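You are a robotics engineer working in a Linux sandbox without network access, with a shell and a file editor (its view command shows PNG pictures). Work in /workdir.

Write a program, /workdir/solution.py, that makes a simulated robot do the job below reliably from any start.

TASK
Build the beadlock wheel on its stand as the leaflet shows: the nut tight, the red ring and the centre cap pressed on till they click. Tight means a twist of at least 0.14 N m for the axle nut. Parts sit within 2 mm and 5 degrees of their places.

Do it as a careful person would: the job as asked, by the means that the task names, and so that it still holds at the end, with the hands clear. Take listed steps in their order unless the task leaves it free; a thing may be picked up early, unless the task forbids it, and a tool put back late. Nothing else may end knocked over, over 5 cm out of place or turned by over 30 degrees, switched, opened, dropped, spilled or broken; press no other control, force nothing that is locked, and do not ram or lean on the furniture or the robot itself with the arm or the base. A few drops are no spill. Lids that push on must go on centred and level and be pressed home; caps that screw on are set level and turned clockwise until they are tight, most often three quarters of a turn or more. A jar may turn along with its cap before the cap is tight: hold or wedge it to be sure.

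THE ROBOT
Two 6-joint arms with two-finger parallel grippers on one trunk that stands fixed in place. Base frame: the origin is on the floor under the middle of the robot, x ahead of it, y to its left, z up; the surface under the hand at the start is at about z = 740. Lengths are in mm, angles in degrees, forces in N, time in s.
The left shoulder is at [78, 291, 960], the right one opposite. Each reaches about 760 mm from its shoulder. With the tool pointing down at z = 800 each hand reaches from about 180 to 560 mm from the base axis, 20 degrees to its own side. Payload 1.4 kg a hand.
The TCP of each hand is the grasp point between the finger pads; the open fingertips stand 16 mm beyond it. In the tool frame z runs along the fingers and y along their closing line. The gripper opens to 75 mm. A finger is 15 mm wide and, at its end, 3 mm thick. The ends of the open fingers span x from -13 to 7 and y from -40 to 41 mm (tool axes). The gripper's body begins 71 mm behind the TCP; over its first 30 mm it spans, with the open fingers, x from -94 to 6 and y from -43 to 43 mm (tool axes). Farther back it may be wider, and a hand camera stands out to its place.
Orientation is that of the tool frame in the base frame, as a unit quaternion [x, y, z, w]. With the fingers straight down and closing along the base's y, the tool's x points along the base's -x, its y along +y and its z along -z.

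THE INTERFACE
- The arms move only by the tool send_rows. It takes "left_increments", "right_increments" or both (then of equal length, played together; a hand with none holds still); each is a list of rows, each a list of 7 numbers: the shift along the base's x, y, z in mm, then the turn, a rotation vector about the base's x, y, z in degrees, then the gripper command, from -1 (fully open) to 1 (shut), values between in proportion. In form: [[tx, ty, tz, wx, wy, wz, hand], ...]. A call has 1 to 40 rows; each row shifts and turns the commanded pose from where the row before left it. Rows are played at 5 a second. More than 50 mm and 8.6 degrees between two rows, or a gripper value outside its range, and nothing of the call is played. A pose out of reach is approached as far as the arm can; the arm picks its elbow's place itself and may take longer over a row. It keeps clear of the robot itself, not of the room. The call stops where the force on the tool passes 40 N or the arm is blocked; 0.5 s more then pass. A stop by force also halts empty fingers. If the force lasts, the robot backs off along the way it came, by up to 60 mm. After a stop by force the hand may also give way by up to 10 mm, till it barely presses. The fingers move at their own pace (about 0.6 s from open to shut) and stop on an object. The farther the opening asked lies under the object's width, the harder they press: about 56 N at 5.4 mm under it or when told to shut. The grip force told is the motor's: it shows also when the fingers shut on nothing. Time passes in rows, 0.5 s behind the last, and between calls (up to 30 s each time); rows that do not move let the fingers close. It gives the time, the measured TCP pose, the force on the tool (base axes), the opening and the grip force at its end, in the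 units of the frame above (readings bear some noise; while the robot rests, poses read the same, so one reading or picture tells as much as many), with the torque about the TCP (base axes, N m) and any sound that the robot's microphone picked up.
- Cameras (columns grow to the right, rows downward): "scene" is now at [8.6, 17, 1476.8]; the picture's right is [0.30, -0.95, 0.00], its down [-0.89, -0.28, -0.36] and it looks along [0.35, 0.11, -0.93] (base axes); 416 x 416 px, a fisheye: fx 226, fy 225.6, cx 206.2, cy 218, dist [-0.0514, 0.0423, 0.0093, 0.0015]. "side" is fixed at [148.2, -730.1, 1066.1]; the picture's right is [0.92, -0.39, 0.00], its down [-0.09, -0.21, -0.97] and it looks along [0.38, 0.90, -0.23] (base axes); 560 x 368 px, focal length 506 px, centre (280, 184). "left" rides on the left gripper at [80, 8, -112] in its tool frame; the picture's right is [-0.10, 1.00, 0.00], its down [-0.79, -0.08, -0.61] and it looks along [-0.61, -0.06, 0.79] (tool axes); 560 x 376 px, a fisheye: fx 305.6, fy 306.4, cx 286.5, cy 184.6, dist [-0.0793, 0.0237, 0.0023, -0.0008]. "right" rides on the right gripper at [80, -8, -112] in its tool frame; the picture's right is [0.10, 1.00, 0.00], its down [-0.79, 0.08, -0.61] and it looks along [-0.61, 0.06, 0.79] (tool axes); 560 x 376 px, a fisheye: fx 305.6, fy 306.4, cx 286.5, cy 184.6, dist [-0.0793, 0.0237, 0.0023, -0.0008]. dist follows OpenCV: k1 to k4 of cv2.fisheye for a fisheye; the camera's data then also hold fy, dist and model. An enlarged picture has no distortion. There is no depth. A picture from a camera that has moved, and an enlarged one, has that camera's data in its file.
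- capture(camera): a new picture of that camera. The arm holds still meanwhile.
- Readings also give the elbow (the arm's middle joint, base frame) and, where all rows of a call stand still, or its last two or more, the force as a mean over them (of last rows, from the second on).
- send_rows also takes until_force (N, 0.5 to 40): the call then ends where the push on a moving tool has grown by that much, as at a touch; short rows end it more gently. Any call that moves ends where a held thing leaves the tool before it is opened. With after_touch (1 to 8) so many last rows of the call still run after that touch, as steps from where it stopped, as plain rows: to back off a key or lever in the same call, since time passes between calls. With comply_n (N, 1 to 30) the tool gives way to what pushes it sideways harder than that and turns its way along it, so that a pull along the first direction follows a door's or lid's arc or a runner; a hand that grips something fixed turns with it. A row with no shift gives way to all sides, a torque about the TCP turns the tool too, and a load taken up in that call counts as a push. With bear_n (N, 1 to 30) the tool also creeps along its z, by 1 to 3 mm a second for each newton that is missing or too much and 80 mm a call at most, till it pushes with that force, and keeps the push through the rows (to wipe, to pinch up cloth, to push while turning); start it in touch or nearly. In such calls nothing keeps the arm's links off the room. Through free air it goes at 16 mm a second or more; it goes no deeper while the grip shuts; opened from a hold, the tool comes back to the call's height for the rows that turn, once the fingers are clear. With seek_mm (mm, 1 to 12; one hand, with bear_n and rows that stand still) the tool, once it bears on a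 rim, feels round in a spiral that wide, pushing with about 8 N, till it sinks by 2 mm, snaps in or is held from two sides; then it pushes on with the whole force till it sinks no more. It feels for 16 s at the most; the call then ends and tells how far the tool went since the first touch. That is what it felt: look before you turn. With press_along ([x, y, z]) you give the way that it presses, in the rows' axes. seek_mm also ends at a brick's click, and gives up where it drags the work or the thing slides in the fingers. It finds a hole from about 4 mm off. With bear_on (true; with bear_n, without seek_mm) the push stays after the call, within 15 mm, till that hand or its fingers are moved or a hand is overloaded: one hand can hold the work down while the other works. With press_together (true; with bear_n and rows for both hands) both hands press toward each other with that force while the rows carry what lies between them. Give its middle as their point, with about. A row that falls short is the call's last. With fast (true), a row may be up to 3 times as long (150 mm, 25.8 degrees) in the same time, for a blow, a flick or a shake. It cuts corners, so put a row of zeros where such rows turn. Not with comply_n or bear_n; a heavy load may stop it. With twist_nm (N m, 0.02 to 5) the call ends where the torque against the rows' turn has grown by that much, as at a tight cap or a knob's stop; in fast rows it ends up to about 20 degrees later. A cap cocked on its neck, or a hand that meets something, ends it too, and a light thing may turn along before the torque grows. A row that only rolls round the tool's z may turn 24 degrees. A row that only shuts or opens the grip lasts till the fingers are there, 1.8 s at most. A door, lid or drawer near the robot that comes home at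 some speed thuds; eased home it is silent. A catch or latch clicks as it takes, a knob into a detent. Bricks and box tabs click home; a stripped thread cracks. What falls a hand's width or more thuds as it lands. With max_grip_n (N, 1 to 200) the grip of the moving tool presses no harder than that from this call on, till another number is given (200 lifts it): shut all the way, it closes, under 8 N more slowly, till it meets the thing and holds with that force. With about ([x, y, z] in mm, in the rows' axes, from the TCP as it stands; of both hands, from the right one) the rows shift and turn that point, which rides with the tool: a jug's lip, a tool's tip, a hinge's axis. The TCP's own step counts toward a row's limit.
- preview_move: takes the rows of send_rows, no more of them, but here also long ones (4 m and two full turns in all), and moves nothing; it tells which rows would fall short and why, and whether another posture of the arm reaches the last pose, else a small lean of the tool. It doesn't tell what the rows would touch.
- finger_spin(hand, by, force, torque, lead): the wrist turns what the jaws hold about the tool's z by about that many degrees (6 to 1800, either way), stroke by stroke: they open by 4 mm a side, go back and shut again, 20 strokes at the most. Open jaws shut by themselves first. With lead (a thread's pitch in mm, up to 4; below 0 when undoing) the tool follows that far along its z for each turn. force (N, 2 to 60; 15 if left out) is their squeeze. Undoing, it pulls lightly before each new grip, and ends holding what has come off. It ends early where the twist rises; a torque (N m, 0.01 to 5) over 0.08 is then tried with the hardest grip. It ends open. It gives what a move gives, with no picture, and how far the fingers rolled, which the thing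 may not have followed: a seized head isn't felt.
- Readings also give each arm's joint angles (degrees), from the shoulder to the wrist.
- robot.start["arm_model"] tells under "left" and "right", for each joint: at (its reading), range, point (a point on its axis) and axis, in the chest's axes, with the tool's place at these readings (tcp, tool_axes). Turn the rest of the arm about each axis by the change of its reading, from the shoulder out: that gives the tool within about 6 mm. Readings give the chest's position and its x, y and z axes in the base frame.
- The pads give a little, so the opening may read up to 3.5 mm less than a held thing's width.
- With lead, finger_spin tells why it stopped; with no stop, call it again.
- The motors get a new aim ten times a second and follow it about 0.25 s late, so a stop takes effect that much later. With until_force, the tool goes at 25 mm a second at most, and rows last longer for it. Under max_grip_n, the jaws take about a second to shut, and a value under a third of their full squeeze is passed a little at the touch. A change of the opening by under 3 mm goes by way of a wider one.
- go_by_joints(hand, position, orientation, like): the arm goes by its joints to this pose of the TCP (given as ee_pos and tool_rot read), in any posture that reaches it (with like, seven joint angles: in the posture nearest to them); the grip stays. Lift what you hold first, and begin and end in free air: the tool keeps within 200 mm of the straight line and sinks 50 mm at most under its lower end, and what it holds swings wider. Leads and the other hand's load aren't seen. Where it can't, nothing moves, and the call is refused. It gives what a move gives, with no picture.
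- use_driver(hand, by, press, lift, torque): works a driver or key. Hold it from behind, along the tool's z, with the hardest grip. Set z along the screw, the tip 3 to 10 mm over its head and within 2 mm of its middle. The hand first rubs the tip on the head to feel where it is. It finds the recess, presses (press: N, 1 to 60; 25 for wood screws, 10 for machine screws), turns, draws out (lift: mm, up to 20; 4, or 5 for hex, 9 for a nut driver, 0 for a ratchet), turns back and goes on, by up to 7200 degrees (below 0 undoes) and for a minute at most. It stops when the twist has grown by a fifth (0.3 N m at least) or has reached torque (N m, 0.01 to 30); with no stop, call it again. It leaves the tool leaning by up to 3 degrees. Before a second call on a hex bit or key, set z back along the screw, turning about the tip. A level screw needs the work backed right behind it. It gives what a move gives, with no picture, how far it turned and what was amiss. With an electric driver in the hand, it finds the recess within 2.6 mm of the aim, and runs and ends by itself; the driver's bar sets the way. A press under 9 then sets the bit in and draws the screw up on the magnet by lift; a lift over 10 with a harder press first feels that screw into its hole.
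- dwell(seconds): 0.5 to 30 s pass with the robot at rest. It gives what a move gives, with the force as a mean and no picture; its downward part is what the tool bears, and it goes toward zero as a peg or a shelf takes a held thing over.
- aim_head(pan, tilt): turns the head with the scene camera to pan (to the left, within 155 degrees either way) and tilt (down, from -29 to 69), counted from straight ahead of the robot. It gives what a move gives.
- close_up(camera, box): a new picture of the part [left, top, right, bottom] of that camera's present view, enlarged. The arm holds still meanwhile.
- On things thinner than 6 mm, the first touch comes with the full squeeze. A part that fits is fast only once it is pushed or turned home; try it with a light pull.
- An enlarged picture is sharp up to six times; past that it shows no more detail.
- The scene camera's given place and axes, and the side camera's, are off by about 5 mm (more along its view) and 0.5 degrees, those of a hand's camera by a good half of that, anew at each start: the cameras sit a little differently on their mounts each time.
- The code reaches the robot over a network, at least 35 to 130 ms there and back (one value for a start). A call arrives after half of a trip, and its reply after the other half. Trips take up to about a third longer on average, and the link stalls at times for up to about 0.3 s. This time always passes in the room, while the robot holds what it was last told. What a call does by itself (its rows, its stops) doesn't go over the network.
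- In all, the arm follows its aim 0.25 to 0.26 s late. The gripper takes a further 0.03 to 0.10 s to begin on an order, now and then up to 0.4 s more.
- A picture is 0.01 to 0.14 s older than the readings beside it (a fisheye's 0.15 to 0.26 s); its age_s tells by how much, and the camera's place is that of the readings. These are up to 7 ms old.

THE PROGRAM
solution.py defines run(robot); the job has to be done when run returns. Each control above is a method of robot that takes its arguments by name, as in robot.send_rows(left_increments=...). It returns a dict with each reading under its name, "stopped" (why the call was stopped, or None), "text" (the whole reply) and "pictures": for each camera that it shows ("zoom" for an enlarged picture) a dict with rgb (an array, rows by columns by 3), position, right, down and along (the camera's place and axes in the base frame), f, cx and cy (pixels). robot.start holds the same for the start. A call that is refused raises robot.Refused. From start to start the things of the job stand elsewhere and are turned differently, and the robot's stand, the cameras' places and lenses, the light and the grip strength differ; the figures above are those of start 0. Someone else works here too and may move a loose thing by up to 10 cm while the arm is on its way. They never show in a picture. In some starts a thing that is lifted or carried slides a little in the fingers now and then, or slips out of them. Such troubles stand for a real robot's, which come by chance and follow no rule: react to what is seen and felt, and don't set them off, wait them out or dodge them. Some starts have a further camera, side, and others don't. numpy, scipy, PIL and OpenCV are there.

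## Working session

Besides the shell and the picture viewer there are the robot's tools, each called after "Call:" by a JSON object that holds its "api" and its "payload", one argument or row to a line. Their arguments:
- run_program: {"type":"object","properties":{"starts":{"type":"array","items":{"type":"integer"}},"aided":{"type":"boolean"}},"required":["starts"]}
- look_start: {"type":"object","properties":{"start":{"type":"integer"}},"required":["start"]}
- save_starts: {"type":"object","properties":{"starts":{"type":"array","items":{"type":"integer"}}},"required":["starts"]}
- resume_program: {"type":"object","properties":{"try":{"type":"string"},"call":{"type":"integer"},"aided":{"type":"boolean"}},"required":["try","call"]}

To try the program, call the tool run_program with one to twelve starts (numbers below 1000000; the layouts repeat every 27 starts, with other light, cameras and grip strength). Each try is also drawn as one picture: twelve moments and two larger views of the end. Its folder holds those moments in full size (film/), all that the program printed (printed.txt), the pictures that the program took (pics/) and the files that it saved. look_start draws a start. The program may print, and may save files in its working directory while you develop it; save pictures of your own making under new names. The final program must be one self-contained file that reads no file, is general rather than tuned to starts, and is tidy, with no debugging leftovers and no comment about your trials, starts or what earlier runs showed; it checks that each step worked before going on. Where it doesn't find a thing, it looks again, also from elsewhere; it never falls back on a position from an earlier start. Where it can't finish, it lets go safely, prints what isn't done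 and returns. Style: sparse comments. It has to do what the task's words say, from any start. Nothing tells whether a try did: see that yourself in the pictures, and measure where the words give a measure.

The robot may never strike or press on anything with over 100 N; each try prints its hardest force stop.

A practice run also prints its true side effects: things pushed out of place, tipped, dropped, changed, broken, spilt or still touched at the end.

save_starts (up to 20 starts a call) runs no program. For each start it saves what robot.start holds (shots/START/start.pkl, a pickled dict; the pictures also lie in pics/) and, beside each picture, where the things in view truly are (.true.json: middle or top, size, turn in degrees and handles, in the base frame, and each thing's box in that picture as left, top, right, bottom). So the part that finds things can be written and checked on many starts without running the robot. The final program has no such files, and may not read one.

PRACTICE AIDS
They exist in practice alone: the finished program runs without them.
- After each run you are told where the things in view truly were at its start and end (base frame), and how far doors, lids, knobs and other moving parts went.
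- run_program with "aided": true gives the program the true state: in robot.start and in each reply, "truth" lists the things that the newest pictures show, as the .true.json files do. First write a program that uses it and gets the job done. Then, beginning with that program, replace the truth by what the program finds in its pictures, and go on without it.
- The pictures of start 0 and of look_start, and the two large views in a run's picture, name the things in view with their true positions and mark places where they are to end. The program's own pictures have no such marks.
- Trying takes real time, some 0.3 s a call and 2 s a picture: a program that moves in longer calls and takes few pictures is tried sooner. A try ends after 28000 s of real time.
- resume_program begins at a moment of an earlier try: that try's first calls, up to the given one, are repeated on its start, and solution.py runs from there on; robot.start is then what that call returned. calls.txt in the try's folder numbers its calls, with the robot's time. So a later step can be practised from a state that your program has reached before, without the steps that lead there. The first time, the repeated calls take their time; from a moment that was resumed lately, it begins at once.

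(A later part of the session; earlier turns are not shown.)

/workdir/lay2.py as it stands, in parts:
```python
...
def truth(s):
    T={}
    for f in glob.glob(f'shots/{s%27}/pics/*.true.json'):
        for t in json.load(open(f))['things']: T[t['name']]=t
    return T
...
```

```bash
cd /workdir && cat job.py
```

```text
class Step:
    """A part, the grip on it, its foot's heights over the table (at first touch, when let go, when home), and the
    fingers' opening for pushing on it."""

    def __init__(self, shape, grip, mouth, let_go, seat, push=None):
        self.shape, self.grip, self.mouth, self.let_go, self.seat, self.push = shape, grip, mouth, let_go, seat, push
        self.name = NAMES[shape]


STEPS = [Step(HUB, Pinch(14, 32, 17, 27), 73, 25.5, 25.5),
         Step(BACK, Pinch(56, 72, 0, 2, feel=True), 50, 17.5, 17.5),
         Step(TYRE, WallPinch(), 23.5, 19.5, 19.5, push=66),
         Step(BRASS, Pinch(50.7, 66, 17, 21.5), 59.5, 47, 30, push=44),
         Step(FRONT, Pinch(43.4, 49, 21, 23, feel=True), 54.5, 43.5, 43.5),
         Step(NUT, Pinch(20, 36, 5.5, 9), 73, 67.5, 61.3),
         Step(RING, Pinch(58, 72, 0, 2.5, feel=True), 67.5, 64, 64, push=48),
         Step(CAP, Pinch(19, 36, 3, 6), 78.5, 73, 73, push=0)]
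THREAD_PITCH, TIGHT, AMPLE_TWIST = 1.0, 0.14, 0.24
PECKS = [(0, 0), (0, 0), (1.2, 0), (-1.2, 0), (0, 1.2), (0, -1.2), (2.4, 0), (-2.4, 0)]


class Job:
    def __init__(self, robot):
        self.robot, self.room = robot, Room()
        self.eyes = Eyes(robot, self.room)
        self.arms = [Arm(robot, "left"), Arm(robot, "right")]
        self.working, self.seen_stand, self.hex_yaw = None, None, None
        self.failed, self.taken_by, self.fast, self.pushes = [], None, False, 0

    def park(self, arm):
        if arm.tool.p[2] < TRAVEL - 10:
            arm.move(aloft(arm.tool), hold=0)
        arm.swing(arm.joints(Pose([215, 325 * arm.sign, 990], tool_axes(0, 0))))

    def travel(self, arm, goal):
        way, stopped = arm.tool.to(goal), None
        if np.linalg.norm(way[:2]) > 25 or np.linalg.norm(way[3:]) > 12:
            q = posture(arm, aloft(goal))[0]
            if q is None:
                raise Trouble("a pose is out of the %s arm's reach" % arm.side)
            if arm.tool.p[2] < TRAVEL - 10:
                arm.move(aloft(arm.tool), hold=0)
            stopped = arm.swing(q, 0)
        if stopped or arm.move(goal, hold=2):
            raise Trouble("the %s arm was stopped on its way" % arm.side)

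    def use(self, arm):
        """Clears the table for an arm and, the first time, finds how its hand and camera truly stand."""
        if self.working not in (None, arm):
            self.park(self.working)
        self.working, stand = arm, self.room.stand.p
        for back, aside in ((0, 0), (60, 0), (30, 25), (30, -25)):
            if arm in self.eyes.anchored:
                return
            out = np.r_[(stand - arm.kin.pts[0])[:2], 0]
            point = stand - unit(out) * (max(np.linalg.norm(out) - 500, 0) + back) + 140 * UP
            arm.open_to(75, 0)
            self.travel(arm, Pose(point, tool_axes(arm.bearing(stand) + aside, 20)))
            if self.eyes.fit_fingers(arm):
                self.eyes.anchor(arm)
        if arm not in self.eyes.anchored:
            raise Trouble("the %s hand's camera did not find the stand" % arm.side)

    def landing(self, arm, step, held):
        yaw = self.hex_yaw if step.shape in (BACK, FRONT) else None
        return best_landing(arm, self.room, held, step.grip.opening, self.room.stand.at([0, 0, step.let_go]), yaw)

    def plan(self, step):
        """The arm, heading and lean to take a part with, and a spot to shift it to if that grip can't mount it."""
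        room, shape, grip = self.room, step.shape, step.grip

        def direct(place):
            return best_grip(self.arms, room, shape, grip, grip.mounting, place,
                             lambda arm, held: self.landing(arm, step, held)[0] + 0.7 * (arm is not self.working), self.failed)

        cost, *way = direct(room.places[shape])
        note("plan", cost, way[0] and way[0].side, np.array(way[1:]))
        if cost < 14:
            return (*way, None)
        for arm in sorted(self.arms, key=lambda arm: np.linalg.norm(arm.kin.pts[0] - room.places[shape].p)):
            for spot in room.free_spots(shape, arm)[:12:2]:
                shifted, *first = best_grip([arm], room, shape, grip, grip.leans, room.places[shape],
                                            lambda arm, held: best_landing(arm, room, held, grip.opening, spot)[0], self.failed)
                if shifted < np.inf and direct(Pose(spot))[0] < min(cost, 14):
                    note("relay", shifted, arm.side, first[1:], spot)
                    return (*first, spot)
        if cost == np.inf:
            raise Trouble("neither arm can take the " + step.name)
        return (*way, None)

    def sight(self, arm, shape, reach):
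        """Looks at a part from where the hand stands. Tells whether it lies within `reach` of its known place."""
        self.eyes.fix(arm)
        place = self.eyes.locate(arm, shape, self.room.places[shape], reach)
        if place is None:
            self.find(shape, self.room.places[shape].p)
        else:
            self.room.places[shape] = place
        return place is not None

    def viewpoint(self, point):
        """An arm and a pose from which its camera looks down on a point of the table."""
        ways = []
        for arm, (lean, ahead) in itertools.product(self.arms, {10: 55, 0: 25, 20: 90, 30: 140, -20: -30}.items()):
            heading = arm.bearing(point)
            tool = Pose(point + turn([0, 0, heading]) @ [-ahead, 0, 150], tool_axes(heading, lean))
            ways.append((pose_cost(arm, self.room, tool, 75, ()) + abs(lean - 5) / 10 + 3 * (arm is not self.working), arm, tool))
        cost, arm, tool = min(ways, key=lambda way: way[0])
        return (arm, tool) if cost < np.inf else (None, None)

    def find(self, shape, near):
        """Searches the table for a part with the hand cameras, nearest places first."""
        room = self.room
        room.places.pop(shape, None)
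        points = room.layout.at([(x, y, 0) for x in (-170, -40, 90) for y in range(-260, 261, 130)])
        points = [near * [1, 1, 0] + TABLE * UP] + sorted(points, key=lambda point: np.linalg.norm(point - near))
        while points:
            first, *points = points
            arm, tool = self.viewpoint(first)
            if arm is None:
                continue
            self.use(arm)
            arm.open_to(75, 0)
            self.travel(arm, tool)
            self.eyes.fix(arm)
            for point in [first] + [point for point in points if self.eyes.sees(arm, point)]:
                place = self.eyes.look_round(arm, shape, point)
                if place is not None:
                    room.places[shape] = place
                    return
            points = [point for point in points if not self.eyes.sees(arm, point)]
        raise Trouble("the %s is nowhere to be seen" % NAMES[shape])

    def fetch(self, step):
        """Takes a part in a grip that can mount it, and gives the arm."""
        shape, grip, seen_by = step.shape, step.grip, None
        for _ in range(10):
            arm, heading, lean, spot = self.plan(step)
            self.taken_by = arm, heading, lean
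            self.use(arm)
            arm.open_to(grip.opening, 0)
            self.travel(arm, grip.tool(self.room.places[shape].p, heading, lean).shifted(UP * (62 - grip.low)))
            if arm is not seen_by:
                seen_by = arm if self.sight(arm, shape, 20) else None
                continue
            seen_by = None
            if self.grasp(arm, step, heading, lean):
                if spot is None:
                    return arm
                self.set_down(arm, step, spot)
        raise Trouble("the %s could not be taken" % step.name)

    def grasp(self, arm, step, heading, lean):
        room, shape, grip = self.room, step.shape, step.grip
        above = shape.height - grip.low + 8
        goal = grip.tool(room.places[shape].p, heading, lean)
        for _ in range(4):
            if arm.hover(goal, above, grip.slope(goal)):
                raise Trouble("the %s arm was stopped over the %s" % (arm.side, step.name))
            if not self.sight(arm, shape, 6):
                return False
            if shape is HUB:
                heading += sixths(room.places[shape].yaw - heading)
            goal = grip.tool(room.places[shape].p, heading, lean)
            note("above", arm.tool.to(goal.shifted(arm.slope * above)), arm.astray(goal, above))
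            if arm.astray(goal, above) < 2.5:
                break
        arm.sink(goal, 1.5 * grip.feel)
        note("down", arm.tool.to(goal), arm.force)
        arm.relax()
        arm.open_to(0, 4)
        note("gap", arm.gap, grip.width, arm.tool.to(goal), arm.force)
        if abs(arm.gap + 1 - grip.width) > (4 if shape is TYRE else 2.5):
            self.failed.append(self.taken_by)
            arm.open_to(grip.opening, 4)
            return False
        self.eyes.in_grip(arm, shape, room.places[shape])
        del room.places[shape]
        arm.span = arm.gap
        arm.rise(40, hold=2)
        middle = (arm.tool @ arm.taken).at([0, 0, shape.height / 2])
        self.eyes.in_hand(self.eyes.snap(arm, middle, 2 * min(shape.radius, 40) + 50), arm, settled=False)
        return True

    def let_go(self, arm, step):
        arm.relax()
        arm.holding = []
        arm.open_to(min(arm.gap + 1 + min(12, step.grip.opening - arm.gap), 75), 4)
        arm.move(arm.tool.shifted(-25 * arm.tool.R[:, 2] if step.shape is TYRE else 12 * UP), 4, 0)
        arm.move(aloft(arm.tool).shifted(-UP * 15), 15, 2)

    def set_down(self, arm, step, spot):
        held = arm.holding[0][1]
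        cost, yaw = best_landing(arm, self.room, held, step.grip.opening, spot)
        if cost == np.inf:
            raise Trouble("the %s can't be put down" % step.name)
        place = Pose(spot, turn([0, 0, yaw]))
        self.travel(arm, (place @ held.inv()).shifted(UP * 15))
        self.eyes.fix(arm)
        arm.move((place @ held.inv()).shifted(-UP), 4)
        arm.press(3)
        now = arm.tool @ held
        self.room.places[step.shape] = Pose([*now.p[:2], TABLE], turn([0, 0, now.yaw]))
        self.let_go(arm, step)

    def look(self, arm):
        """Looks at the stand, and gives the pose of the held part over it."""
        self.seen_stand = self.eyes.at_stand(arm) or self.eyes.at_stand(arm)
        if self.seen_stand is None:
            raise StandLost("the stand is not where it was")
        return self.seen_stand.inv() @ arm.tool @ arm.holding[0][1] if arm.holding else None

    def over(self, arm, yaw, point):
        return Pose(self.seen_stand.at(point), turn([0, 0, yaw])) @ arm.holding[0][1].inv()

    def line_up(self, arm, yaw, point):
        """Rehearses the dive to a point, stopping short of it, till the part is seen to come down true."""
        for _ in range(3):
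            arm.hover(self.over(arm, yaw, point), 7)
            seen = self.look(arm)
            note(" rehearse", seen.p - point - 7 * UP, seen.tilt)
            if np.linalg.norm((seen.p - point)[:2]) < 1.1 and seen.tilt < 2.5:
                break

    def enter(self, arm, step):
        """Brings the held part down past the point where it first meets the stack."""
        cost, yaw = self.landing(arm, step, arm.holding[0][1])
        if cost == np.inf:
            raise Trouble("the %s can't be mounted from this grip" % step.name)
        self.seen_stand = self.room.stand
        self.travel(arm, self.over(arm, yaw, [0, 0, 92]))
        self.look(arm)
        outward = self.room.stand.R.T @ turn([0, 0, arm.bearing(self.room.stand.p)])
        for peck in PECKS:
            point = outward @ [*peck, step.mouth - 3]
            self.line_up(arm, yaw, point)
            arm.sink(self.over(arm, yaw, point), 1)
            if "snap" in arm.heard:
                return yaw
            seen = self.look(arm)
            note(" try", seen.p, seen.tilt, arm.force, arm.heard)
            if seen.p[2] > step.mouth - 1.5:
                arm.wiggle(1.5, 3 * step.shape.sixfold)
                seen = self.look(arm)
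                note(" wiggle", seen.p, seen.tilt, arm.force, arm.heard)
            if seen.p[2] < step.mouth - 1.5 and step.mouth - step.let_go < 8:
                return yaw
            if step.mouth - 6 < seen.p[2] < step.mouth - 1.5:
                arm.move(self.over(arm, yaw, [0, 0, step.mouth - 9]), 3, 2)
                seen = self.look(arm)
                note(" deeper", seen.p, seen.tilt, arm.force, arm.heard)
            if seen.p[2] <= step.mouth - 6:
                return yaw
            if step.shape is not TYRE and 1.2 < abs(seen.p[2] - step.mouth) < 6:
                self.eyes.felt_at(arm, step.mouth - seen.p[2])
        raise Trouble("the %s would not go on" % step.name)

    def mount(self, arm, step):
        """Puts the held part on the stack and lets go. Gives its yaw."""
        arm.heard = ""
        yaw = self.enter(arm, step)
        if step.shape in (RING, CAP):
            self.fast = self.click_home(arm)
        elif step.shape is NUT:
            arm.press(4)
        else:
            arm.move(self.over(arm, yaw, [0, 0, step.let_go]), 5)
            note("lowered", arm.force)
            if step.let_go == step.seat:
                self.press_home(arm, step)
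        self.let_go(arm, step)
        return yaw

    def press_home(self, arm, step):
        for force in (5, 7, 10):
            arm.press(force)
            seen = self.look(arm)
            note("pressed", seen.p, seen.tilt, arm.force)
            if seen.p[2] < step.seat + 2:
                return
            arm.wiggle(1.5, 3 * step.shape.sixfold)

    def clicks(self, arm, forces):
        for force in forces:
            if "snap" not in arm.heard:
                arm.press(force)
                note("press", force, arm.force, arm.heard)
        return "snap" in arm.heard

    def holds(self, arm):
        """Tries the gripped part with a light pull."""
        arm.relax()
        start = arm.tool
        for height in (4, 7, 9):
            arm.move(start.shifted(UP * height), 3, 2)
            note("pull", arm.tool.p[2] - start.p[2], arm.force)
            if arm.tool.p[2] > start.p[2] + 4.5:
                arm.move(start, 3)
                return False
        return True

    def click_home(self, arm):
        """Presses the gripped part on. A click can go unheard, so a pull settles the doubt."""
        for forces in ((4, 9, 14, 19), (10, 17, 23)):
            if self.clicks(arm, forces) or self.holds(arm):
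                return True
            arm.press(5)
            arm.wiggle()
        return "snap" in arm.heard

    def on_stack(self, arm, step, yaw=0.0):
        """The pose over the stand of a part that sits on the stack, or None."""
        room, shape = self.room, step.shape
        room.built.append((shape, Pose([0, 0, step.seat], turn([0, 0, yaw - room.stand.yaw]))))
        try:
            self.look(arm)
        finally:
            room.built.pop()
        stand = self.seen_stand
        pic = self.eyes.snap(arm, stand.at([0, 0, step.seat + shape.height - 5]), 110)
        stack = [(part, stand @ room.stand.inv() @ pose) for part, pose in room.stacked()]
        fits = []
        for z in np.arange(step.seat, step.mouth + 9, 3):
            pose = Pose(stand.at([0, 0, z]), turn([0, 0, yaw]))
            if shape.sixfold and fits:
                pose = best_yaw(pic, shape, pose, stack)
            fits.append(refine(pic, shape, pose, [0.5, 0.5, 2, 1.5, 1.5, 10], stack, widths=COARSE_TO_FINE))
            if fits[-1][1] > 0.58:
                break
        note("on stack", np.array([(stand.local(pose.p)[2], score) for pose, score in fits]).T)
        pose, score = max(fits, key=lambda fit: fit[1] + 0.05 * (fit is fits[0]))
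        note("placed", stand.local(pose.p), pose.yaw - yaw, pose.tilt, score)
        show("placed", pic, [(shape, pose)], stack)
        if shape is HUB:
            self.hex_yaw = pose.yaw
        if shape is BRASS:
            others = [body for body in stack if body[0] is not HUB] + [(shape, pose)]
            hub = best_yaw(pic, HUB, stand @ room.built[0][1], others)
            hub, sure = refine(pic, HUB, hub, [0.5, 0.5, 1, 0.3, 0.3, 5], others)
            self.hex_yaw = hub.yaw if sure > 0.35 else self.hex_yaw
            note("hub", stand.local(hub.p), hub.yaw, sure)
        return stand.inv() @ pose if score > 0.35 else None

    def push(self, step, seen):
        """Pushes a part on the stack home with the fingertips, where it stands highest."""
        tips = Pinch(0, step.push, 0, 1.5)
        top = Pose(self.room.stand.at([0, 0, seen.p[2] + step.shape.height]))
        high = self.room.stand.R @ -seen.R[:, 2]
        across = np.degrees(np.arctan2(high[1], high[0])) + 90

        def cost(way):
            arm, heading, lean = way[1:]
            return (way[0] + 0.7 * (arm is not self.working) + abs(np.sin(np.radians(heading - across))) * seen.tilt
                    + pose_cost(arm, self.room, tips.tool(top.p, heading, lean), step.push, (AXLE,)))

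        _, arm, heading, lean = min(grips(self.arms, step.shape, {10: 0, 20: 1, 0: 1, 30: 3}, top), key=cost)
        self.use(arm)
        arm.open_to(step.push, 0)
        self.travel(arm, tips.tool(top.p + 25 * UP, heading, lean))
        for _ in range(2):
            self.look(arm)
            goal = tips.tool(self.seen_stand.at(top.p - self.room.stand.p), heading, lean)
            arm.hover(goal, 8)
        arm.heard = ""
        arm.sink(goal, 2)
        if step.shape in (RING, CAP):
            self.pushes += 1
            self.fast |= self.clicks(arm, (4, 9, 14, 19, 23)) or self.pushes > 1
        else:
            arm.press(6)
            arm.press(10)
        arm.relax()
        arm.move(aloft(arm.tool).shifted(-UP * 15), 10)
        arm.open_to(step.grip.opening)

    def sweep(self, step):
        """The arm and the lean that can turn the nut farthest at a stroke, and the stroke's first and last headings."""
        foot, ways = self.room.stand.at([0, 0, step.seat]), []
        for arm, (lean, cost) in itertools.product(self.arms, {10: 0, 20: 10, 0: 20, 30: 40}.items()):
            headings = arm.bearing(foot) + np.arange(100, -101, -10)
            free = [pose_cost(arm, self.room, step.grip.tool(foot, heading, lean), 30, (AXLE,)) < 9.5 for heading in headings]
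            for ok, run in itertools.groupby(zip(free, headings), key=lambda pair: pair[0]):
                span = [heading for _, heading in run]
                if ok and len(span) > 4:
                    ways.append((span[0] - span[-1] - cost - 40 * (arm is not self.working), arm, lean, span[0], span[-1]))
        if not ways:
            raise Trouble("neither arm can turn the nut")
        return max(ways, key=lambda way: way[0])[1:]

    def arc(self, arm, step, lean, z, first, last, stride):
        """Joint angles for the hand as it turns round the axle."""
        path = []
        for heading in np.linspace(first, last, int(np.ceil(abs(last - first) / stride)) + 1)[1:]:
            path.append(arm.joints(step.grip.tool(self.seen_stand.at([0, 0, z]), heading, lean), path[-1] if path else None))
        return path

    def stroke(self, arm, step, lean, z, first, last, squeeze, stride):
        """Grips the nut, and gives the aims that turn it while bearing on it lightly."""
        arm.move(step.grip.tool(self.seen_stand.at([0, 0, z]), first, lean), hold=0)
        arm.open_to(0, 5, max_grip_n=squeeze)
        push = arm.give(-UP * 3)
        return [aim + push for aim in arm.leads(self.arc(arm, step, lean, z - 0.5, first, last, stride))]

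    def back_stroke(self, arm, step, lean, z, first, last):
        arm.open_to(30, 2)
        arm.send(arm.leads(self.arc(arm, step, lean, z, last, first, 16)), 2, fast=True)

    def screw(self, step, z):
        """Runs the nut down with a light grip, which slips before it can do harm, and then tightens it."""
        arm, lean, first, last = self.sweep(step)
        note("sweep", arm.side, lean, first - last)
        self.use(arm)
        arm.open_to(30, 0)
        self.travel(arm, step.grip.tool(self.room.stand.at([0, 0, z + 25]), first, lean))
        self.look(arm)
        arm.hover(step.grip.tool(self.seen_stand.at([0, 0, z]), first, lean), 8)
        self.look(arm)
        arm.sink(step.grip.tool(self.seen_stand.at([0, 0, z]), first, lean))
        advance, idle, running = THREAD_PITCH * (first - last) / 360, 0, []
        while z > step.seat + 0.7:
            before = z
            for _ in range(int(np.clip((z - step.seat) / advance, 1, 5))):
                arm.send(self.stroke(arm, step, lean, z, first, last, 14, 12), 3, fast=True)
                note("stroke", z, arm.gap, arm.force, arm.torque, arm.aim - arm.q)
                running.append(arm.twist)
                z -= advance
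                self.back_stroke(arm, step, lean, z, first, last)
            z = self.nut_height(arm, z, before)
            idle = idle + 1 if z > before - 0.2 else 0
            if idle and z < step.seat + 1.5:
                break
            if idle > 1:
                raise Trouble("the nut does not run down its thread")
        self.tighten(arm, step, lean, first, last, max(np.median(running or [0.13]), 0.08))
        self.let_go(arm, step)

    def tighten(self, arm, step, lean, first, last, friction):
        """Turns on with the full grip, a little at a time, till the twist beyond the wrist's friction is ample."""
        most = 0.0
        for _ in range(int(900 / (first - last)) + 1):
            aims = self.stroke(arm, step, lean, step.seat + 0.2, first, last, 200, 6)
            while aims:
                count = 3 if most < TIGHT else 2
                arm.send(aims[:count], 3)
                aims, most = aims[count:], max(most, arm.twist - friction)
                note("twist", arm.torque, arm.gap, (arm.aim - arm.q)[5], arm.heard, arm.twist - friction)
                if most > AMPLE_TWIST:
                    return
            arm.relax()
            self.back_stroke(arm, step, lean, step.seat, first, last)
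        if most < 1.3 * TIGHT:
            raise Trouble("the nut would not tighten")

    def nut_height(self, arm, low, high):
        self.look(arm)
        stand = self.seen_stand
        pic = self.eyes.snap(arm, stand.at([0, 0, low + 10]), 60)
        stack = [(part, stand @ at) for part, at in self.room.built]
        pose, score = max((refine(pic, NUT, Pose(stand.at([0, 0, z])), [0.4, 0.4, 2, 0.5, 0.5, 0], stack, widths=COARSE_TO_FINE)
                           for z in (low - 1.5, low, high)), key=lambda fit: fit[1])
        note("  nut", stand.local(pose.p), score)
        show("nut", pic, [(NUT, pose)], stack)
        if score < 0.3:
            raise Trouble("the nut is not seen on the axle")
        return stand.local(pose.p)[2]

    def finish(self, step, seen):
        """Brings a part that sits on the stack home. Tells whether it is."""
        shape = step.shape
        if shape is NUT and seen.p[2] < step.let_go + 2 and seen.tilt < 5:
            self.screw(step, seen.p[2])
            return True
        home = seen.p[2] < step.seat + 2 and seen.tilt < 3
        if home and (self.fast or shape not in (RING, CAP)):
            return True
        if step.push is not None and seen.p[2] < (step.let_go if shape is BRASS else step.mouth + 3):
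            self.push(step, seen)
        else:
            self.room.places[shape] = self.room.stand @ Pose(seen.p, turn([0, 0, seen.yaw]))
        return False

    def recover(self, step, mishap):
        """Frees the hand after a mishap. Gives where the part was last."""
        arm, room = self.working, self.room
        last = (arm.tool @ arm.holding[0][1]).p if arm.holding else room.places.get(step.shape, room.stand).p
        note("RECOVER", last, arm.gap)
        self.fast |= "snap" in arm.heard
        if self.taken_by and not isinstance(mishap, Slipped):
            self.failed.append(self.taken_by)
        if arm.holding and not isinstance(mishap, Slipped):
            self.put_aside(arm, step)
        else:
            arm.holding = []
            arm.open_to(max(step.grip.opening, arm.gap), max_grip_n=200)
            arm.move(aloft(arm.tool), 10)
        if isinstance(mishap, StandLost):
            self.face_stand()
            self.eyes.find_stand(self.working)
        return last

    def put_aside(self, arm, step):
        arm.relax()
        arm.move(aloft(arm.tool), 8)
        spots = [(best_landing(arm, self.room, arm.holding[0][1], step.grip.opening, spot)[0] + 0.1 * i, spot)
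                 for i, spot in enumerate(self.room.free_spots(step.shape, arm)[:20])]
        if not spots:
            raise Trouble("there is no room to put the %s down" % step.name)
        self.set_down(arm, step, min(spots, key=lambda spot: spot[0])[1])

    def face_stand(self):
        arm, tool = self.viewpoint(self.room.stand.p)
        self.use(arm)
        arm.open_to(75, 0)
        self.travel(arm, tool)

    def build(self, step):
        """Gets one part home, whatever state a mishap has left it in."""
        room, shape = self.room, step.shape
        self.failed, self.taken_by, self.fast, self.pushes = [], None, False, 0
        for arm in self.arms:
            arm.heard = ""
        last, yaw, mishap = room.stand.p, 0.0, None
        for _ in range(8):
            try:
                if mishap:
                    trouble, mishap = mishap, None
                    last = self.recover(step, trouble)
                    if shape not in room.places and np.linalg.norm((last - room.stand.p)[:2]) < 70:
                        self.face_stand()
                if shape in room.places:
                    yaw, last = self.mount(self.fetch(step), step), room.stand.p
                seen = self.on_stack(self.working, step, yaw) if np.linalg.norm((last - room.stand.p)[:2]) < 70 else None
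                if seen is None:
                    self.find(shape, last)
                elif self.finish(step, seen):
                    room.built.append((shape, Pose([0, 0, step.seat], turn([0, 0, seen.yaw]))))
                    return
            except (Trouble, self.robot.Refused) as trouble:
                note("MISHAP", repr(trouble))
                mishap = trouble
        raise mishap or Trouble("the %s would not go home" % step.name)

    def begin(self):
        for arm in self.arms:
            self.park(arm)
        if not any(self.eyes.survey(pan) for pan in (10, -10, 30)):
            raise Trouble("the stand is nowhere to be seen")
        for arm in sorted(self.arms, key=lambda arm: np.linalg.norm(arm.kin.pts[0] - self.room.stand.p)):
            with contextlib.suppress(Trouble):
                self.use(arm)
        for step in STEPS:
            if step.shape not in self.room.places:
                self.find(step.shape, self.room.stand.p)

    def leave(self):
        """Puts down what a hand still holds, and takes the hands away."""
        arm = self.working
        if arm is None:
            return
        if arm.holding:
            try:
                self.put_aside(arm, next(step for step in STEPS if step.shape is arm.holding[0][0]))
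            except (Trouble, self.robot.Refused) as trouble:
                print("A part could not be put down:", trouble)
        arm.open_to(min(arm.gap + 10, 75))
        self.park(arm)


def run(robot):
    job, todo = Job(timed(robot)), list(STEPS)
    try:
        job.begin()
        while todo:
            note("=====", todo[0].name, robot.start["time"], timed.report())
            job.build(todo[0])
            todo.pop(0)
        print("The wheel is built.")
    except (Trouble, robot.Refused) as trouble:
        print("Not done: %s (%s)." % (", ".join(step.name for step in todo), trouble))
    job.leave()
    note("=====", timed.report())
```

```bash
cd /workdir && cat plan.py; ls runs/042_start143 runs/042_start143/pics runs/042_start152 runs/042_start152/pics | head -150; cat util.py dev.py
```

```text
TRAVEL = TABLE + 135
SHOULDER_PLATE = np.array([164.0, 435, 868])
SIDE_WALL, LINK_RADIUS = 375, 45


class Pinch:
    """A grip across a part: its width there, the opening before it, the heights of the fingertips and of the contact."""

    def __init__(self, width, opening, low, bite, feel=False):
        self.width, self.opening, self.low, self.bite, self.feel = width, opening, low, bite, feel
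        self.leans, self.mounting = {0: 0.8, 10: 0.5, 20: 1.5, 30: 4, 40: 6, 45: 8, 50: 9, 52: 10, -20: 5, -30: 7}, (0, 10, 20, 30)

    def tool(self, foot, heading, lean):
        edge = [(x, 0, z) for z, x, _, _ in FINGER[:5]] + [(x, 0, z) for z, _, x, _ in FINGER[4::-1]]
        pad = np.array(edge) @ tool_axes(0, lean).T
        level = pad[:, 2].min() + self.bite - self.low
        cuts = [a[0] + (b - a)[0] * (level - a[2]) / (b - a)[2] for a, b in zip(pad, np.roll(pad, 1, 0)) if (a[2] < level) != (b[2] < level)]
        middle = min(np.mean(cuts), min(cuts) + 9)
        return Pose(foot, turn([0, 0, heading])) @ Pose([-middle, 0, self.bite - level], tool_axes(0, lean))

    def slope(self, tool):
        return UP


class WallPinch:
    """A slanting grip on the tyre's wall: one finger on the bore's edge, the other off the table under the shoulder."""

    width, opening, low, feel = 43, 58, 0, True
    leans = mounting = {45: 0.3, -45: 0.3, 40: 0, -40: 0}

    def slope(self, tool):
        return UP - 0.6 * tool.R[:, 2] * [1, 1, 0]

    def tool(self, foot, heading, lean):
        c, s = np.cos(np.radians(lean)), abs(np.sin(np.radians(lean)))
        r, z = np.array([53, 2.5 * s]) + self.opening / 2 * np.array([-c, s]) + 15.5 * np.array([s, c])
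        return Pose(foot, turn([0, 0, heading])) @ Pose([-3.5, -np.sign(lean) * r, z], turn([lean, 0, 0]) @ tool_axes(0, 0))


def hand_points(gap):
    """Points on the fingers, and on the gripper's body, wrist, camera and line of sight, in the tool's frame."""
    fingers = [(x, s * (gap / 2 + y), z) for z, x0, x1, t in FINGER for x in np.linspace(x0, x1, 4) for y in (0, t) for s in (-1, 1)]
    body = [(x, y * wide, z) for x in np.linspace(-94, 10, 6) for y in np.linspace(-1, 1, 5) for wide, z in ((44, -71), (66, -101))]
    wrist = [(-45 + 42 * np.cos(a), 42 * np.sin(a), z) for a in np.arange(8) * np.pi / 4 for z in (-130, -170, -210)]
    lens = [(80, 0, -112) + turn([0, -38, 0]) @ c for c in itertools.product((-15, 0, 15), (-23, 0, 23), (-28, 4))]
    boom = [(x, 0, -100 - x / 3) for x in (25, 45, 65)]
    sight = [(80 * t, 0, -112 * t) for t in (0.7, 0.8, 0.9)]
    return np.array(fingers, float), np.array(body + wrist + lens + boom + sight, float)


def off_plate(pts):
    return np.max(np.c_[pts[:, 0], np.abs(pts[:, 1]), pts[:, 2]] - SHOULDER_PLATE, axis=1)


class Room:
    """What the hands must keep off."""

    def __init__(self):
        self.layout, self.stand, self.places, self.built = None, None, {}, []

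    def stacked(self):
        return [(AXLE, self.stand)] + [(shape, self.stand @ at) for shape, at in self.built]

    def stack(self):
        return Group([(STAND, Pose([0, 0, 0])), *self.built])

    def may_hold(self, shape, point):
        """Whether a part could stand at a point: between the table's edge and the leaflet, and off the other things."""
        taken = [(self.stand.p, 55)] + [(pose.p, other.radius) for other, pose in self.places.items() if other is not shape]
        return -212 < self.layout.local(point)[0] < 180 and all(
            np.linalg.norm((point - p)[:2]) > r + min(shape.radius, 25) - 6 for p, r in taken)

    def distance(self, pts, without=()):
        z, found = pts[:, 2], [off_plate(pts)]
        on_stand = np.abs(self.stand.local(pts))
        found.append(np.max(on_stand - [55, 62, 12], axis=1))
        for shape, pose in [*self.places.items(), *self.stacked()]:
            if shape not in without and not (AXLE in without and pose.p[2] > TABLE + 5):
                found.append(np.maximum(np.hypot(*(pts - pose.p).T[:2]) - shape.radius, z - pose.p[2] - shape.height))
        return np.min(found, axis=0)

    def free_spots(self, shape, arm):
        """Places on the mat where a part can be put down, handiest first."""
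        spots = self.layout.at([(x, y, 0) for x in range(-150, 51, 25) for y in range(-175, 176, 25)])
        room = self.distance(spots + 5 * UP, (shape,)) - shape.radius
        cost = np.abs(np.linalg.norm((spots - arm.kin.pts[0])[:, :2], axis=1) - 420) - 3 * np.minimum(room, 50)
        return [spots[i] for i in np.argsort(cost) if room[i] > 22 and spots[i, 0] > 275]

    def off_wall(self, pts):
        return SIDE_WALL - self.layout.local(pts)[:, 1].max()

    def clearance(self, tool, gap, without=()):
        fingers, body = (tool.at(pts) for pts in hand_points(gap))
        off_leaflet = (145 - self.layout.local(body) @ [0.8, 0, -0.6]).min()
        return min(self.distance(fingers, without).min() + 3, self.distance(body).min() - 4, body[:, 2].min() - TABLE - 4,
                   off_leaflet, self.off_wall(body))


def posture(arm, tool):
    """Joint angles for a pose, and a cost that grows as they near their limits."""
    out = tool.p[:2] - arm.kin.pts[0, :2]
    if np.linalg.norm(out) > 740:
        return None, np.inf
    bearing = np.degrees(np.arctan2(out[1], out[0]))
    seed = arm.kin.q0 + [0, 10, 0, 0, 0, 0]
    here = arm.kin.forward(seed)[0].p[:2] - arm.kin.pts[0, :2]
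    seed[0] += (bearing - np.degrees(np.arctan2(here[1], here[0]))) * arm.kin.axes[0, 2]
    seed[5] = 0
    q = arm.cal.joints(tool, seed, 2)
    if q is None:
        return None, np.inf
    margin = np.minimum(q - arm.kin.lim[:, 0], arm.kin.lim[:, 1] - q)
    return (q, np.exp(([0, 0, 24, 0, 0, 0] - margin) / [10, 10, 18, 6, 10, 14]).sum() * 6) if margin.min() > 3 else (None, np.inf)


def aloft(tool):
    return tool.shifted(UP * max(TRAVEL - tool.p[2], 0))


def pose_cost(arm, room, tool, gap, without):
    """How awkward it is to come down on a pose from the travelling height."""
    strain, free = 0.0, np.inf
    for pose in (tool, aloft(tool)):
        q, cost = posture(arm, pose)
        if q is None:
            return np.inf
        told, joints, _ = arm.kin.forward(q)
        strain = max(strain, cost)
        free = min(free, room.clearance(pose, gap, without), off_plate(told.at(np.vstack(hand_points(gap)))).min() - 6,
                   room.off_wall(joints[2:] + pose.p - told.p) - LINK_RADIUS)
        if free < 2:
            return np.inf
    return strain + 15 * np.exp(-free / 5)


def sixths(angle):
    return (angle + 30) % 60 - 30


def best_landing(arm, room, held, gap, foot, yaw=None):
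    """The cost and the yaw of the best way to set a held part upright on a spot; `yaw` is asked up to sixths of a turn."""
    ahead = (Pose([0, 0, 0], tool_axes(arm.bearing(foot), 0)) @ held).yaw
    yaws = ahead + np.arange(-120, 121, 20) if yaw is None else ahead + sixths(yaw - ahead) + np.arange(-120, 121, 60)
    best = (np.inf, None)
    for y in sorted(yaws, key=lambda y: abs(y - ahead)):
        if abs(y - ahead) / 60 < best[0]:
            tool = Pose(foot, turn([0, 0, y])) @ held.inv()
            best = min(best, (abs(y - ahead) / 60 + pose_cost(arm, room, tool, gap, (AXLE,)), y), key=lambda b: b[0])
    return best


def grips(arms, shape, leans, place):
    """The ways to take a part, cheapest first by their lean and twist: cost, arm, heading and lean."""
    ways = []
    for arm, (lean, cost) in itertools.product(arms, leans.items()):
        bearing = arm.bearing(place.p)
        twists = np.arange(-120, 121, 15) if cost < 6 else np.arange(-60, 61, 5)
        if shape is HUB:
            twists = sixths(place.yaw - bearing) + np.arange(-120, 121, 60)
        ways += [(cost + abs(twist) / 60, arm, bearing + twist, lean) for twist in twists]
    return sorted(ways, key=lambda way: way[0])


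def best_grip(arms, room, shape, grip, leans, place, onward, failed=()):
    """The best way to take a part; onward(arm, held) is the cost of what follows."""
    best, later = (np.inf, None, None, None), {}
    for cost, arm, heading, lean in grips(arms, shape, {lean: grip.leans[lean] for lean in leans}, place):
        if cost >= best[0]:
            break
        cost += 3 * sum(way[0] is arm and abs(way[1] - heading) < 25 and abs(way[2] - lean) < 8 for way in failed)
        tool = grip.tool(place.p, heading, lean)
        alike = arm, lean, round(sixths(place.yaw - heading)) * shape.sixfold
        if cost + later.get(alike, 0) < best[0]:
            without = (shape, AXLE) if place.p[2] > TABLE + 5 else (shape,)
            cost += pose_cost(arm, room, tool, grip.opening, without)
            if cost < best[0] and shape is TYRE:
                if pose_cost(arm, room, tool.shifted(70 * grip.slope(tool)), grip.opening, without) == np.inf:
                    continue
            if cost < best[0] and alike not in later:
                later[alike] = onward(arm, tool.inv() @ place)
            best = min(best, (cost + later.get(alike, 0), arm, heading, lean), key=lambda b: b[0])
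    return best
runs/042_start143:
01_locate.png
calls.txt
dump.pkl
film
film.png
log.txt
pics
printed.txt
solution.py

runs/042_start143/pics:
000_left.json
000_left.png
000_right.json
000_right.png
000_scene.json
000_scene.png
000_side.json
000_side.png
004_scene.json
004_scene.png
005_zoom.json
005_zoom.png
006_zoom.json
006_zoom.png
007_zoom.json
007_zoom.png
008_zoom.json
008_zoom.png
009_zoom.json
009_zoom.png
010_zoom.json
010_zoom.png
011_zoom.json
011_zoom.png
012_zoom.json
012_zoom.png
016_zoom.json
016_zoom.png
017_zoom.json
017_zoom.png
018_zoom.json
018_zoom.png
023_zoom.json
023_zoom.png
025_zoom.json
025_zoom.png
026_zoom.json
026_zoom.png
028_zoom.json
028_zoom.png
029_zoom.json
029_zoom.png
030_zoom.json
030_zoom.png
031_zoom.json
031_zoom.png

runs/042_start152:
calls.txt
dump.pkl
film
film.png
log.txt
pics
printed.txt
solution.py

runs/042_start152/pics:
000_left.json
000_left.png
000_right.json
000_right.png
000_scene.json
000_scene.png
000_side.json
000_side.png
005_scene.json
005_scene.png
006_zoom.json
006_zoom.png
007_zoom.json
007_zoom.png
008_zoom.json
008_zoom.png
009_zoom.json
009_zoom.png
010_zoom.json
010_zoom.png
011_zoom.json
011_zoom.png
012_zoom.json
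012_zoom.png
013_zoom.json
013_zoom.png
017_zoom.json
017_zoom.png
018_zoom.json
018_zoom.png
019_zoom.json
019_zoom.png
020_zoom.json
020_zoom.png
023_zoom.json
023_zoom.png
024_zoom.json
024_zoom.png
025_zoom.json
025_zoom.png
027_zoom.json
027_zoom.png
030_zoom.json
030_zoom.png
031_zoom.json
031_zoom.png
032_zoom.json
032_zoom.png
033_zoom.json
033_zoom.png
037_zoom.json
037_zoom.png
038_zoom.json
038_zoom.png
039_zoom.json
039_zoom.png
040_zoom.json
040_zoom.png
046_zoom.json
046_zoom.png
047_zoom.json
047_zoom.png
048_zoom.json
048_zoom.png
054_zoom.json
054_zoom.png
055_zoom.json
055_zoom.png
056_zoom.json
056_zoom.png
057_zoom.json
057_zoom.png
061_zoom.json
061_zoom.png
062_zoom.json
062_zoom.png
063_zoom.json
063_zoom.png
064_zoom.json
064_zoom.png
import json,glob,pickle,sys,time,os
for _f in ('base.py','grid.py','model.py','parts.py','sight.py','arm.py','plan.py','bench.py'): exec(open('/workdir/'+_f).read())
np.set_printoptions(suppress=True,precision=2,linewidth=170)
def note(*a): print(*[round(float(x),2) if isinstance(x,(float,np.floating)) else x for x in a])
def show(*a,**k): pass
def loadp(path):
    path=path.replace('.png','')
    d=json.load(open(path+'.json'));d['rgb']=cv2.imread(path+'.png')[:,:,::-1].copy()
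    return Picture(d)
def save(n,*ims,cols=None):
    cols=cols or len(ims)
    h=max(i.shape[0] for i in ims);w=max(i.shape[1] for i in ims)
    M=np.zeros(((len(ims)+cols-1)//cols*h,cols*w,3),np.uint8)
    for k,i in enumerate(ims):
        if i.ndim==2:i=np.dstack([i]*3)
        M[k//cols*h:k//cols*h+i.shape[0],k%cols*w:k%cols*w+i.shape[1]]=np.clip(i,0,255)
    cv2.imwrite(f'/workdir/v/{n}.png',M[:,:,::-1])
def overlay(pic,items,size=560,gamma=0.6,half=None,others=(),centre=None,label=''):
    uv=np.vstack([pic.visible(s,p,others)[1] for s,p in items])
    c=(uv.max(0)+uv.min(0))/2 if centre is None else centre;h=half or (uv.max(0)-uv.min(0)).max()/2+12
    k=size/(2*h);M=np.array([[k,0,size/2-k*c[0]],[0,k,size/2-k*c[1]]])
    im=cv2.warpAffine(pic.rgb,M,(size,size),flags=cv2.INTER_CUBIC)
    im=(255*(im/255.)**gamma).astype(np.uint8)
    for q in uv@M[:,:2].T+M[:,2]: cv2.circle(im,(int(q[0]*16),int(q[1]*16)),10,(0,255,0),-1,cv2.LINE_AA,4)
    cv2.putText(im,label,(3,12),0,.42,(255,0,255),1)
    return im
PARTS={v:k for k,v in NAMES.items()}
from lay2 import truth
TNAMES={'HUB':'hexagon hub','BACK':'back rim half','TYRE':'crawler tyre','BRASS':'brass weight ring','FRONT':'front rim half','NUT':'axle nut','RING':'beadlock ring','CAP':'centre cap','STAND':'wheel stand'}
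def tpose(s,n):
    t=truth(s)[TNAMES[n]];return Pose([*t['centre'][:2],740],turn([0,0,t['yaw']+(90 if n=='STAND' else 0)]))
def dumps(run):
    out=[];f=open(f'/workdir/runs/{run}/dump.pkl','rb')
    try:
        while 1: out.append(pickle.load(f))
    except EOFError: pass
    Z=[(p,json.load(open(p))) for p in sorted(glob.glob(f'/workdir/runs/{run}/pics/*_zoom.json'),key=lambda p:int(os.path.basename(p).split('_')[0]))];k=0
    for d in out:
        while abs(Z[k][1]['f']-d['f'])>.01 or abs(Z[k][1]['cx']-d['c'][0])>.01: k+=1
        d['file']=Z[k][0][:-5];k+=1
    return out
class FakeArm: pass
def scene(d):
    pic=loadp(d['file']);pic.mount=Pose(*d['mount']);pic.mark_fingers(pic.mount,d['gap']);pic=pic.placed(Pose(*d['pose']))
    room=Room();room.stand=Pose(*d['stand']);room.places={PARTS[n]:Pose(*p) for n,p in d['places'].items()};room.built=[(PARTS[n],Pose(*p)) for n,p in d['built']]
    eyes=Eyes(None,room);eyes.mat=Pose(*d['mat']);a=FakeArm();a.tool=pic.pose@pic.mount.inv();a.holding=[(PARTS[n],Pose(*p)) for n,p in d['holding']];a.gap=d['gap']
    return pic,room,eyes,a
Arm.force=property(lambda a:np.array(a.reply[a.side+'_contact_force']))

PARTS={v:k for k,v in NAMES.items()}
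np.set_printoptions(suppress=True,precision=2,linewidth=200)
def note(*a):
    with open('log.txt','a') as f: print(*[round(float(x),2) if isinstance(x,(float,np.floating)) else x for x in a],file=f)
log=note
def show(name,pic,items,others=(),size=560):
    im=(255*(pic.rgb/255.)**.6).astype(np.uint8)
    for s,p in items:
        for q in pic.visible(s,p,others)[1]: cv2.circle(im,(int(q[0]*16),int(q[1]*16)),10,(0,255,0),-1,cv2.LINE_AA,4)
    show.n=getattr(show,'n',0)+1
    cv2.imwrite('%02d_%s.png'%(show.n,name),im[:,:,::-1])
def cheat(robot,room,eyes):
    s=int(np.argmin(np.linalg.norm(np.array(LEFT)-robot.start['left_ee_pos'],axis=1)))
    for k,(x,y,a) in LAY[s].items():
        if k=='STAND': room.stand=Pose([x,y,TABLE],turn([0,0,a+90]))
        else: room.places[globals()[k]]=Pose([x,y,TABLE],turn([0,0,a]))
    eyes.mat=Pose(room.stand.p,room.stand.R)

def side(robot,name='side'):
    pass

def dump(pic,arm,eyes):
    import pickle
    def P(p): return None if p is None else (p.p,p.R)
    N={v:k for k,v in PARTS.items()};r=eyes.room
    with open('dump.pkl','ab') as f: pickle.dump(dict(pose=P(arm.tool@pic.mount),mount=P(pic.mount),gap=arm.gap,side=arm.side,q=arm.q,t=arm.reply['time'],mat=P(eyes.mat),stand=P(r.stand),
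      places={N[s]:P(p) for s,p in r.places.items()},built=[(N[s],P(p)) for s,p in r.built],holding=[(N[s],P(p)) for s,p in arm.holding],f=pic.f[0],c=pic.c),f)

import time as _time
class timed:
    T={};t0=_time.time();now=0
    def __init__(s,r): s.r=r
    def __getattr__(s,k):
        f=getattr(s.r,k)
        if k in('start','Refused'): return f
        def g(**kw):
            t=_time.time();x=f(**kw);e=timed.T.setdefault(k,[0,0]);e[0]+=1;e[1]+=_time.time()-t;timed.now=x.get('time',timed.now);timed.last=x
            if 'heard' in x: note('HEARD',x['heard'])
            return x
        return g
    @staticmethod
    def report(): return 'sim %.0f real %.0f cpu %.0f'%(timed.now,_time.time()-timed.t0,_time.process_time()),{k:(v[0],round(v[1])) for k,v in timed.T.items()}
Arm.force=property(lambda a:np.array(a.reply[a.side+'_contact_force']))
```

```bash
cd /workdir && cat runs/042_start152/log.txt; cat runs/042_start152/calls.txt | cut -c1-150 | head -80; cat runs/042_start143/printed.txt | tail -30; cat lay2.py; python3 -c "
from lay2 import truth
for s in (8,17):
    print(s,{k:(v['centre'],v['yaw']) for k,v in truth(s).items() if 'centre' in v})
"
```

```text
survey -0.25 [365.11 413.67 740.  ] 0.15 0.35
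    [301.44 151.04 740.  ] 0.83
    [249.26 277.73 740.  ] 0.7
    [540.39 265.24 740.  ] 0.38
    [206.06 579.18 740.  ] 0.67
    [395.17 277.77 740.  ] 0.6
    [211.91 433.79 740.  ] 0.67
    [280.92 223.63 740.  ] 0.79
    [185.51 673.56 740.  ] 0.25
fingers [ 2.63  1.56 -3.8 ] 0.91
fingers [ 0.25 -0.46 -0.23] 0.86
fingers [0.26 0.4  0.5 ] 0.84
fingers [-0.53  0.07 -0.28] 0.88
fingers [-6.26 -1.18  0.99] 0.88
anchor [-4.54  3.58 -3.03 -6.25  1.94 -1.66] [-15.89  12.23   0.  ] 0.86 0.51
fingers [-0.15 -0.27 -0.19] 0.94
fingers [ 0.26 -0.22  0.08] 0.85
fingers [0.3  0.08 0.14] 0.86
fingers [-0.76  0.47 -0.15] 0.88
===== ('sim 78 real 300 cpu 28', {'send_rows': (25, 75), 'aim_head': (1, 2), 'capture': (1, 2), 'close_up': (43, 145)})
1 1.4 s send_rows
2 5.0 s send_rows
3 6.2 s aim_head
4 6.2 s capture
5 6.3 s close_up
6 6.4 s close_up
7 6.5 s close_up
8 6.5 s close_up
9 6.6 s close_up
10 6.7 s close_up
11 6.7 s close_up
12 6.8 s close_up
13 28.5 s send_rows
14 29.7 s send_rows
15 29.7 s close_up
16 30.0 s close_up
17 30.2 s close_up
18 30.5 s close_up
19 31.9 s send_rows
20 33.0 s send_rows
21 33.1 s close_up
22 33.4 s close_up
23 33.6 s close_up
24 33.8 s close_up
25 35.7 s send_rows
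26 36.9 s send_rows
27 36.9 s close_up
28 37.1 s close_up
29 37.4 s close_up
30 37.5 s close_up
31 40.5 s send_rows
32 41.6 s send_rows
33 41.7 s close_up
34 41.9 s close_up
35 42.3 s close_up
36 42.6 s close_up
37 45.5 s send_rows
38 49.9 s send_rows
39 51.1 s send_rows
40 51.1 s close_up
41 51.4 s close_up
42 51.9 s close_up
43 53.2 s send_rows
44 57.8 s send_rows
45 60.6 s send_rows
46 61.7 s send_rows
47 61.8 s close_up
48 62.0 s close_up
49 62.5 s close_up
50 62.7 s close_up
51 64.1 s send_rows
52 65.3 s send_rows
53 65.3 s close_up
54 65.5 s close_up
55 65.7 s close_up
56 66.0 s close_up
57 67.9 s send_rows
58 69.1 s send_rows
59 69.1 s close_up
60 69.3 s close_up
61 69.5 s close_up
62 69.8 s close_up
63 72.7 s send_rows
64 73.9 s send_rows
65 73.9 s close_up
66 74.1 s close_up
67 74.3 s close_up
68 74.6 s close_up
69 75.8 s send_rows
70 78.5 s send_rows
Not done: hub, back rim half, tyre, brass ring, front rim half, nut, red ring, cap (neither arm can take the hub).
import json,pickle,glob,numpy as np
np.set_printoptions(suppress=True)
def truth(s):
    T={}
    for f in glob.glob(f'shots/{s%27}/pics/*.true.json'):
        for t in json.load(open(f))['things']: T[t['name']]=t
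    return T
if __name__=='__main__':
  for s in range(27):
    T=truth(s)
    st=T['wheel stand'];a=np.radians(st['yaw']+90);R=np.array([[np.cos(a),np.sin(a)],[-np.sin(a),np.cos(a)]])
    o=f"{s:2d} "
    for n in ['hexagon hub','back rim half','crawler tyre','brass weight ring','front rim half','axle nut','beadlock ring','centre cap','wheel leaflet','printed bumper','door lever']:
        if n in T:
            v=R@(np.array(T[n]['centre'][:2])-st['centre'][:2]); o+=f"{n[:4]}({v[0]:.0f},{v[1]:.0f}) "
            if n=='wheel leaflet': o+=f"{T[n]['yaw']-st['yaw']:.0f} "
    print(o)
    print('     L',[int(np.hypot(T[n]['centre'][0]-60,T[n]['centre'][1]-300)) for n in ['wheel stand','hexagon hub','back rim half','crawler tyre','brass weight ring','front rim half','axle nut','beadlock ring','centre cap']],'R',[int(np.hypot(T[n]['centre'][0]-60,T[n]['centre'][1]+300)) for n in ['wheel stand','hexagon hub','back rim half','crawler tyre','brass weight ring','front rim half','axle nut','beadlock ring','centre cap']])Traceback (most recent call last):
  File "<string>", line 4, in <module>
    print(s,{k:(v['centre'],v['yaw']) for k,v in truth(s).items() if 'centre' in v})
                            ~^^^^^^^
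KeyError: 'yaw'
```

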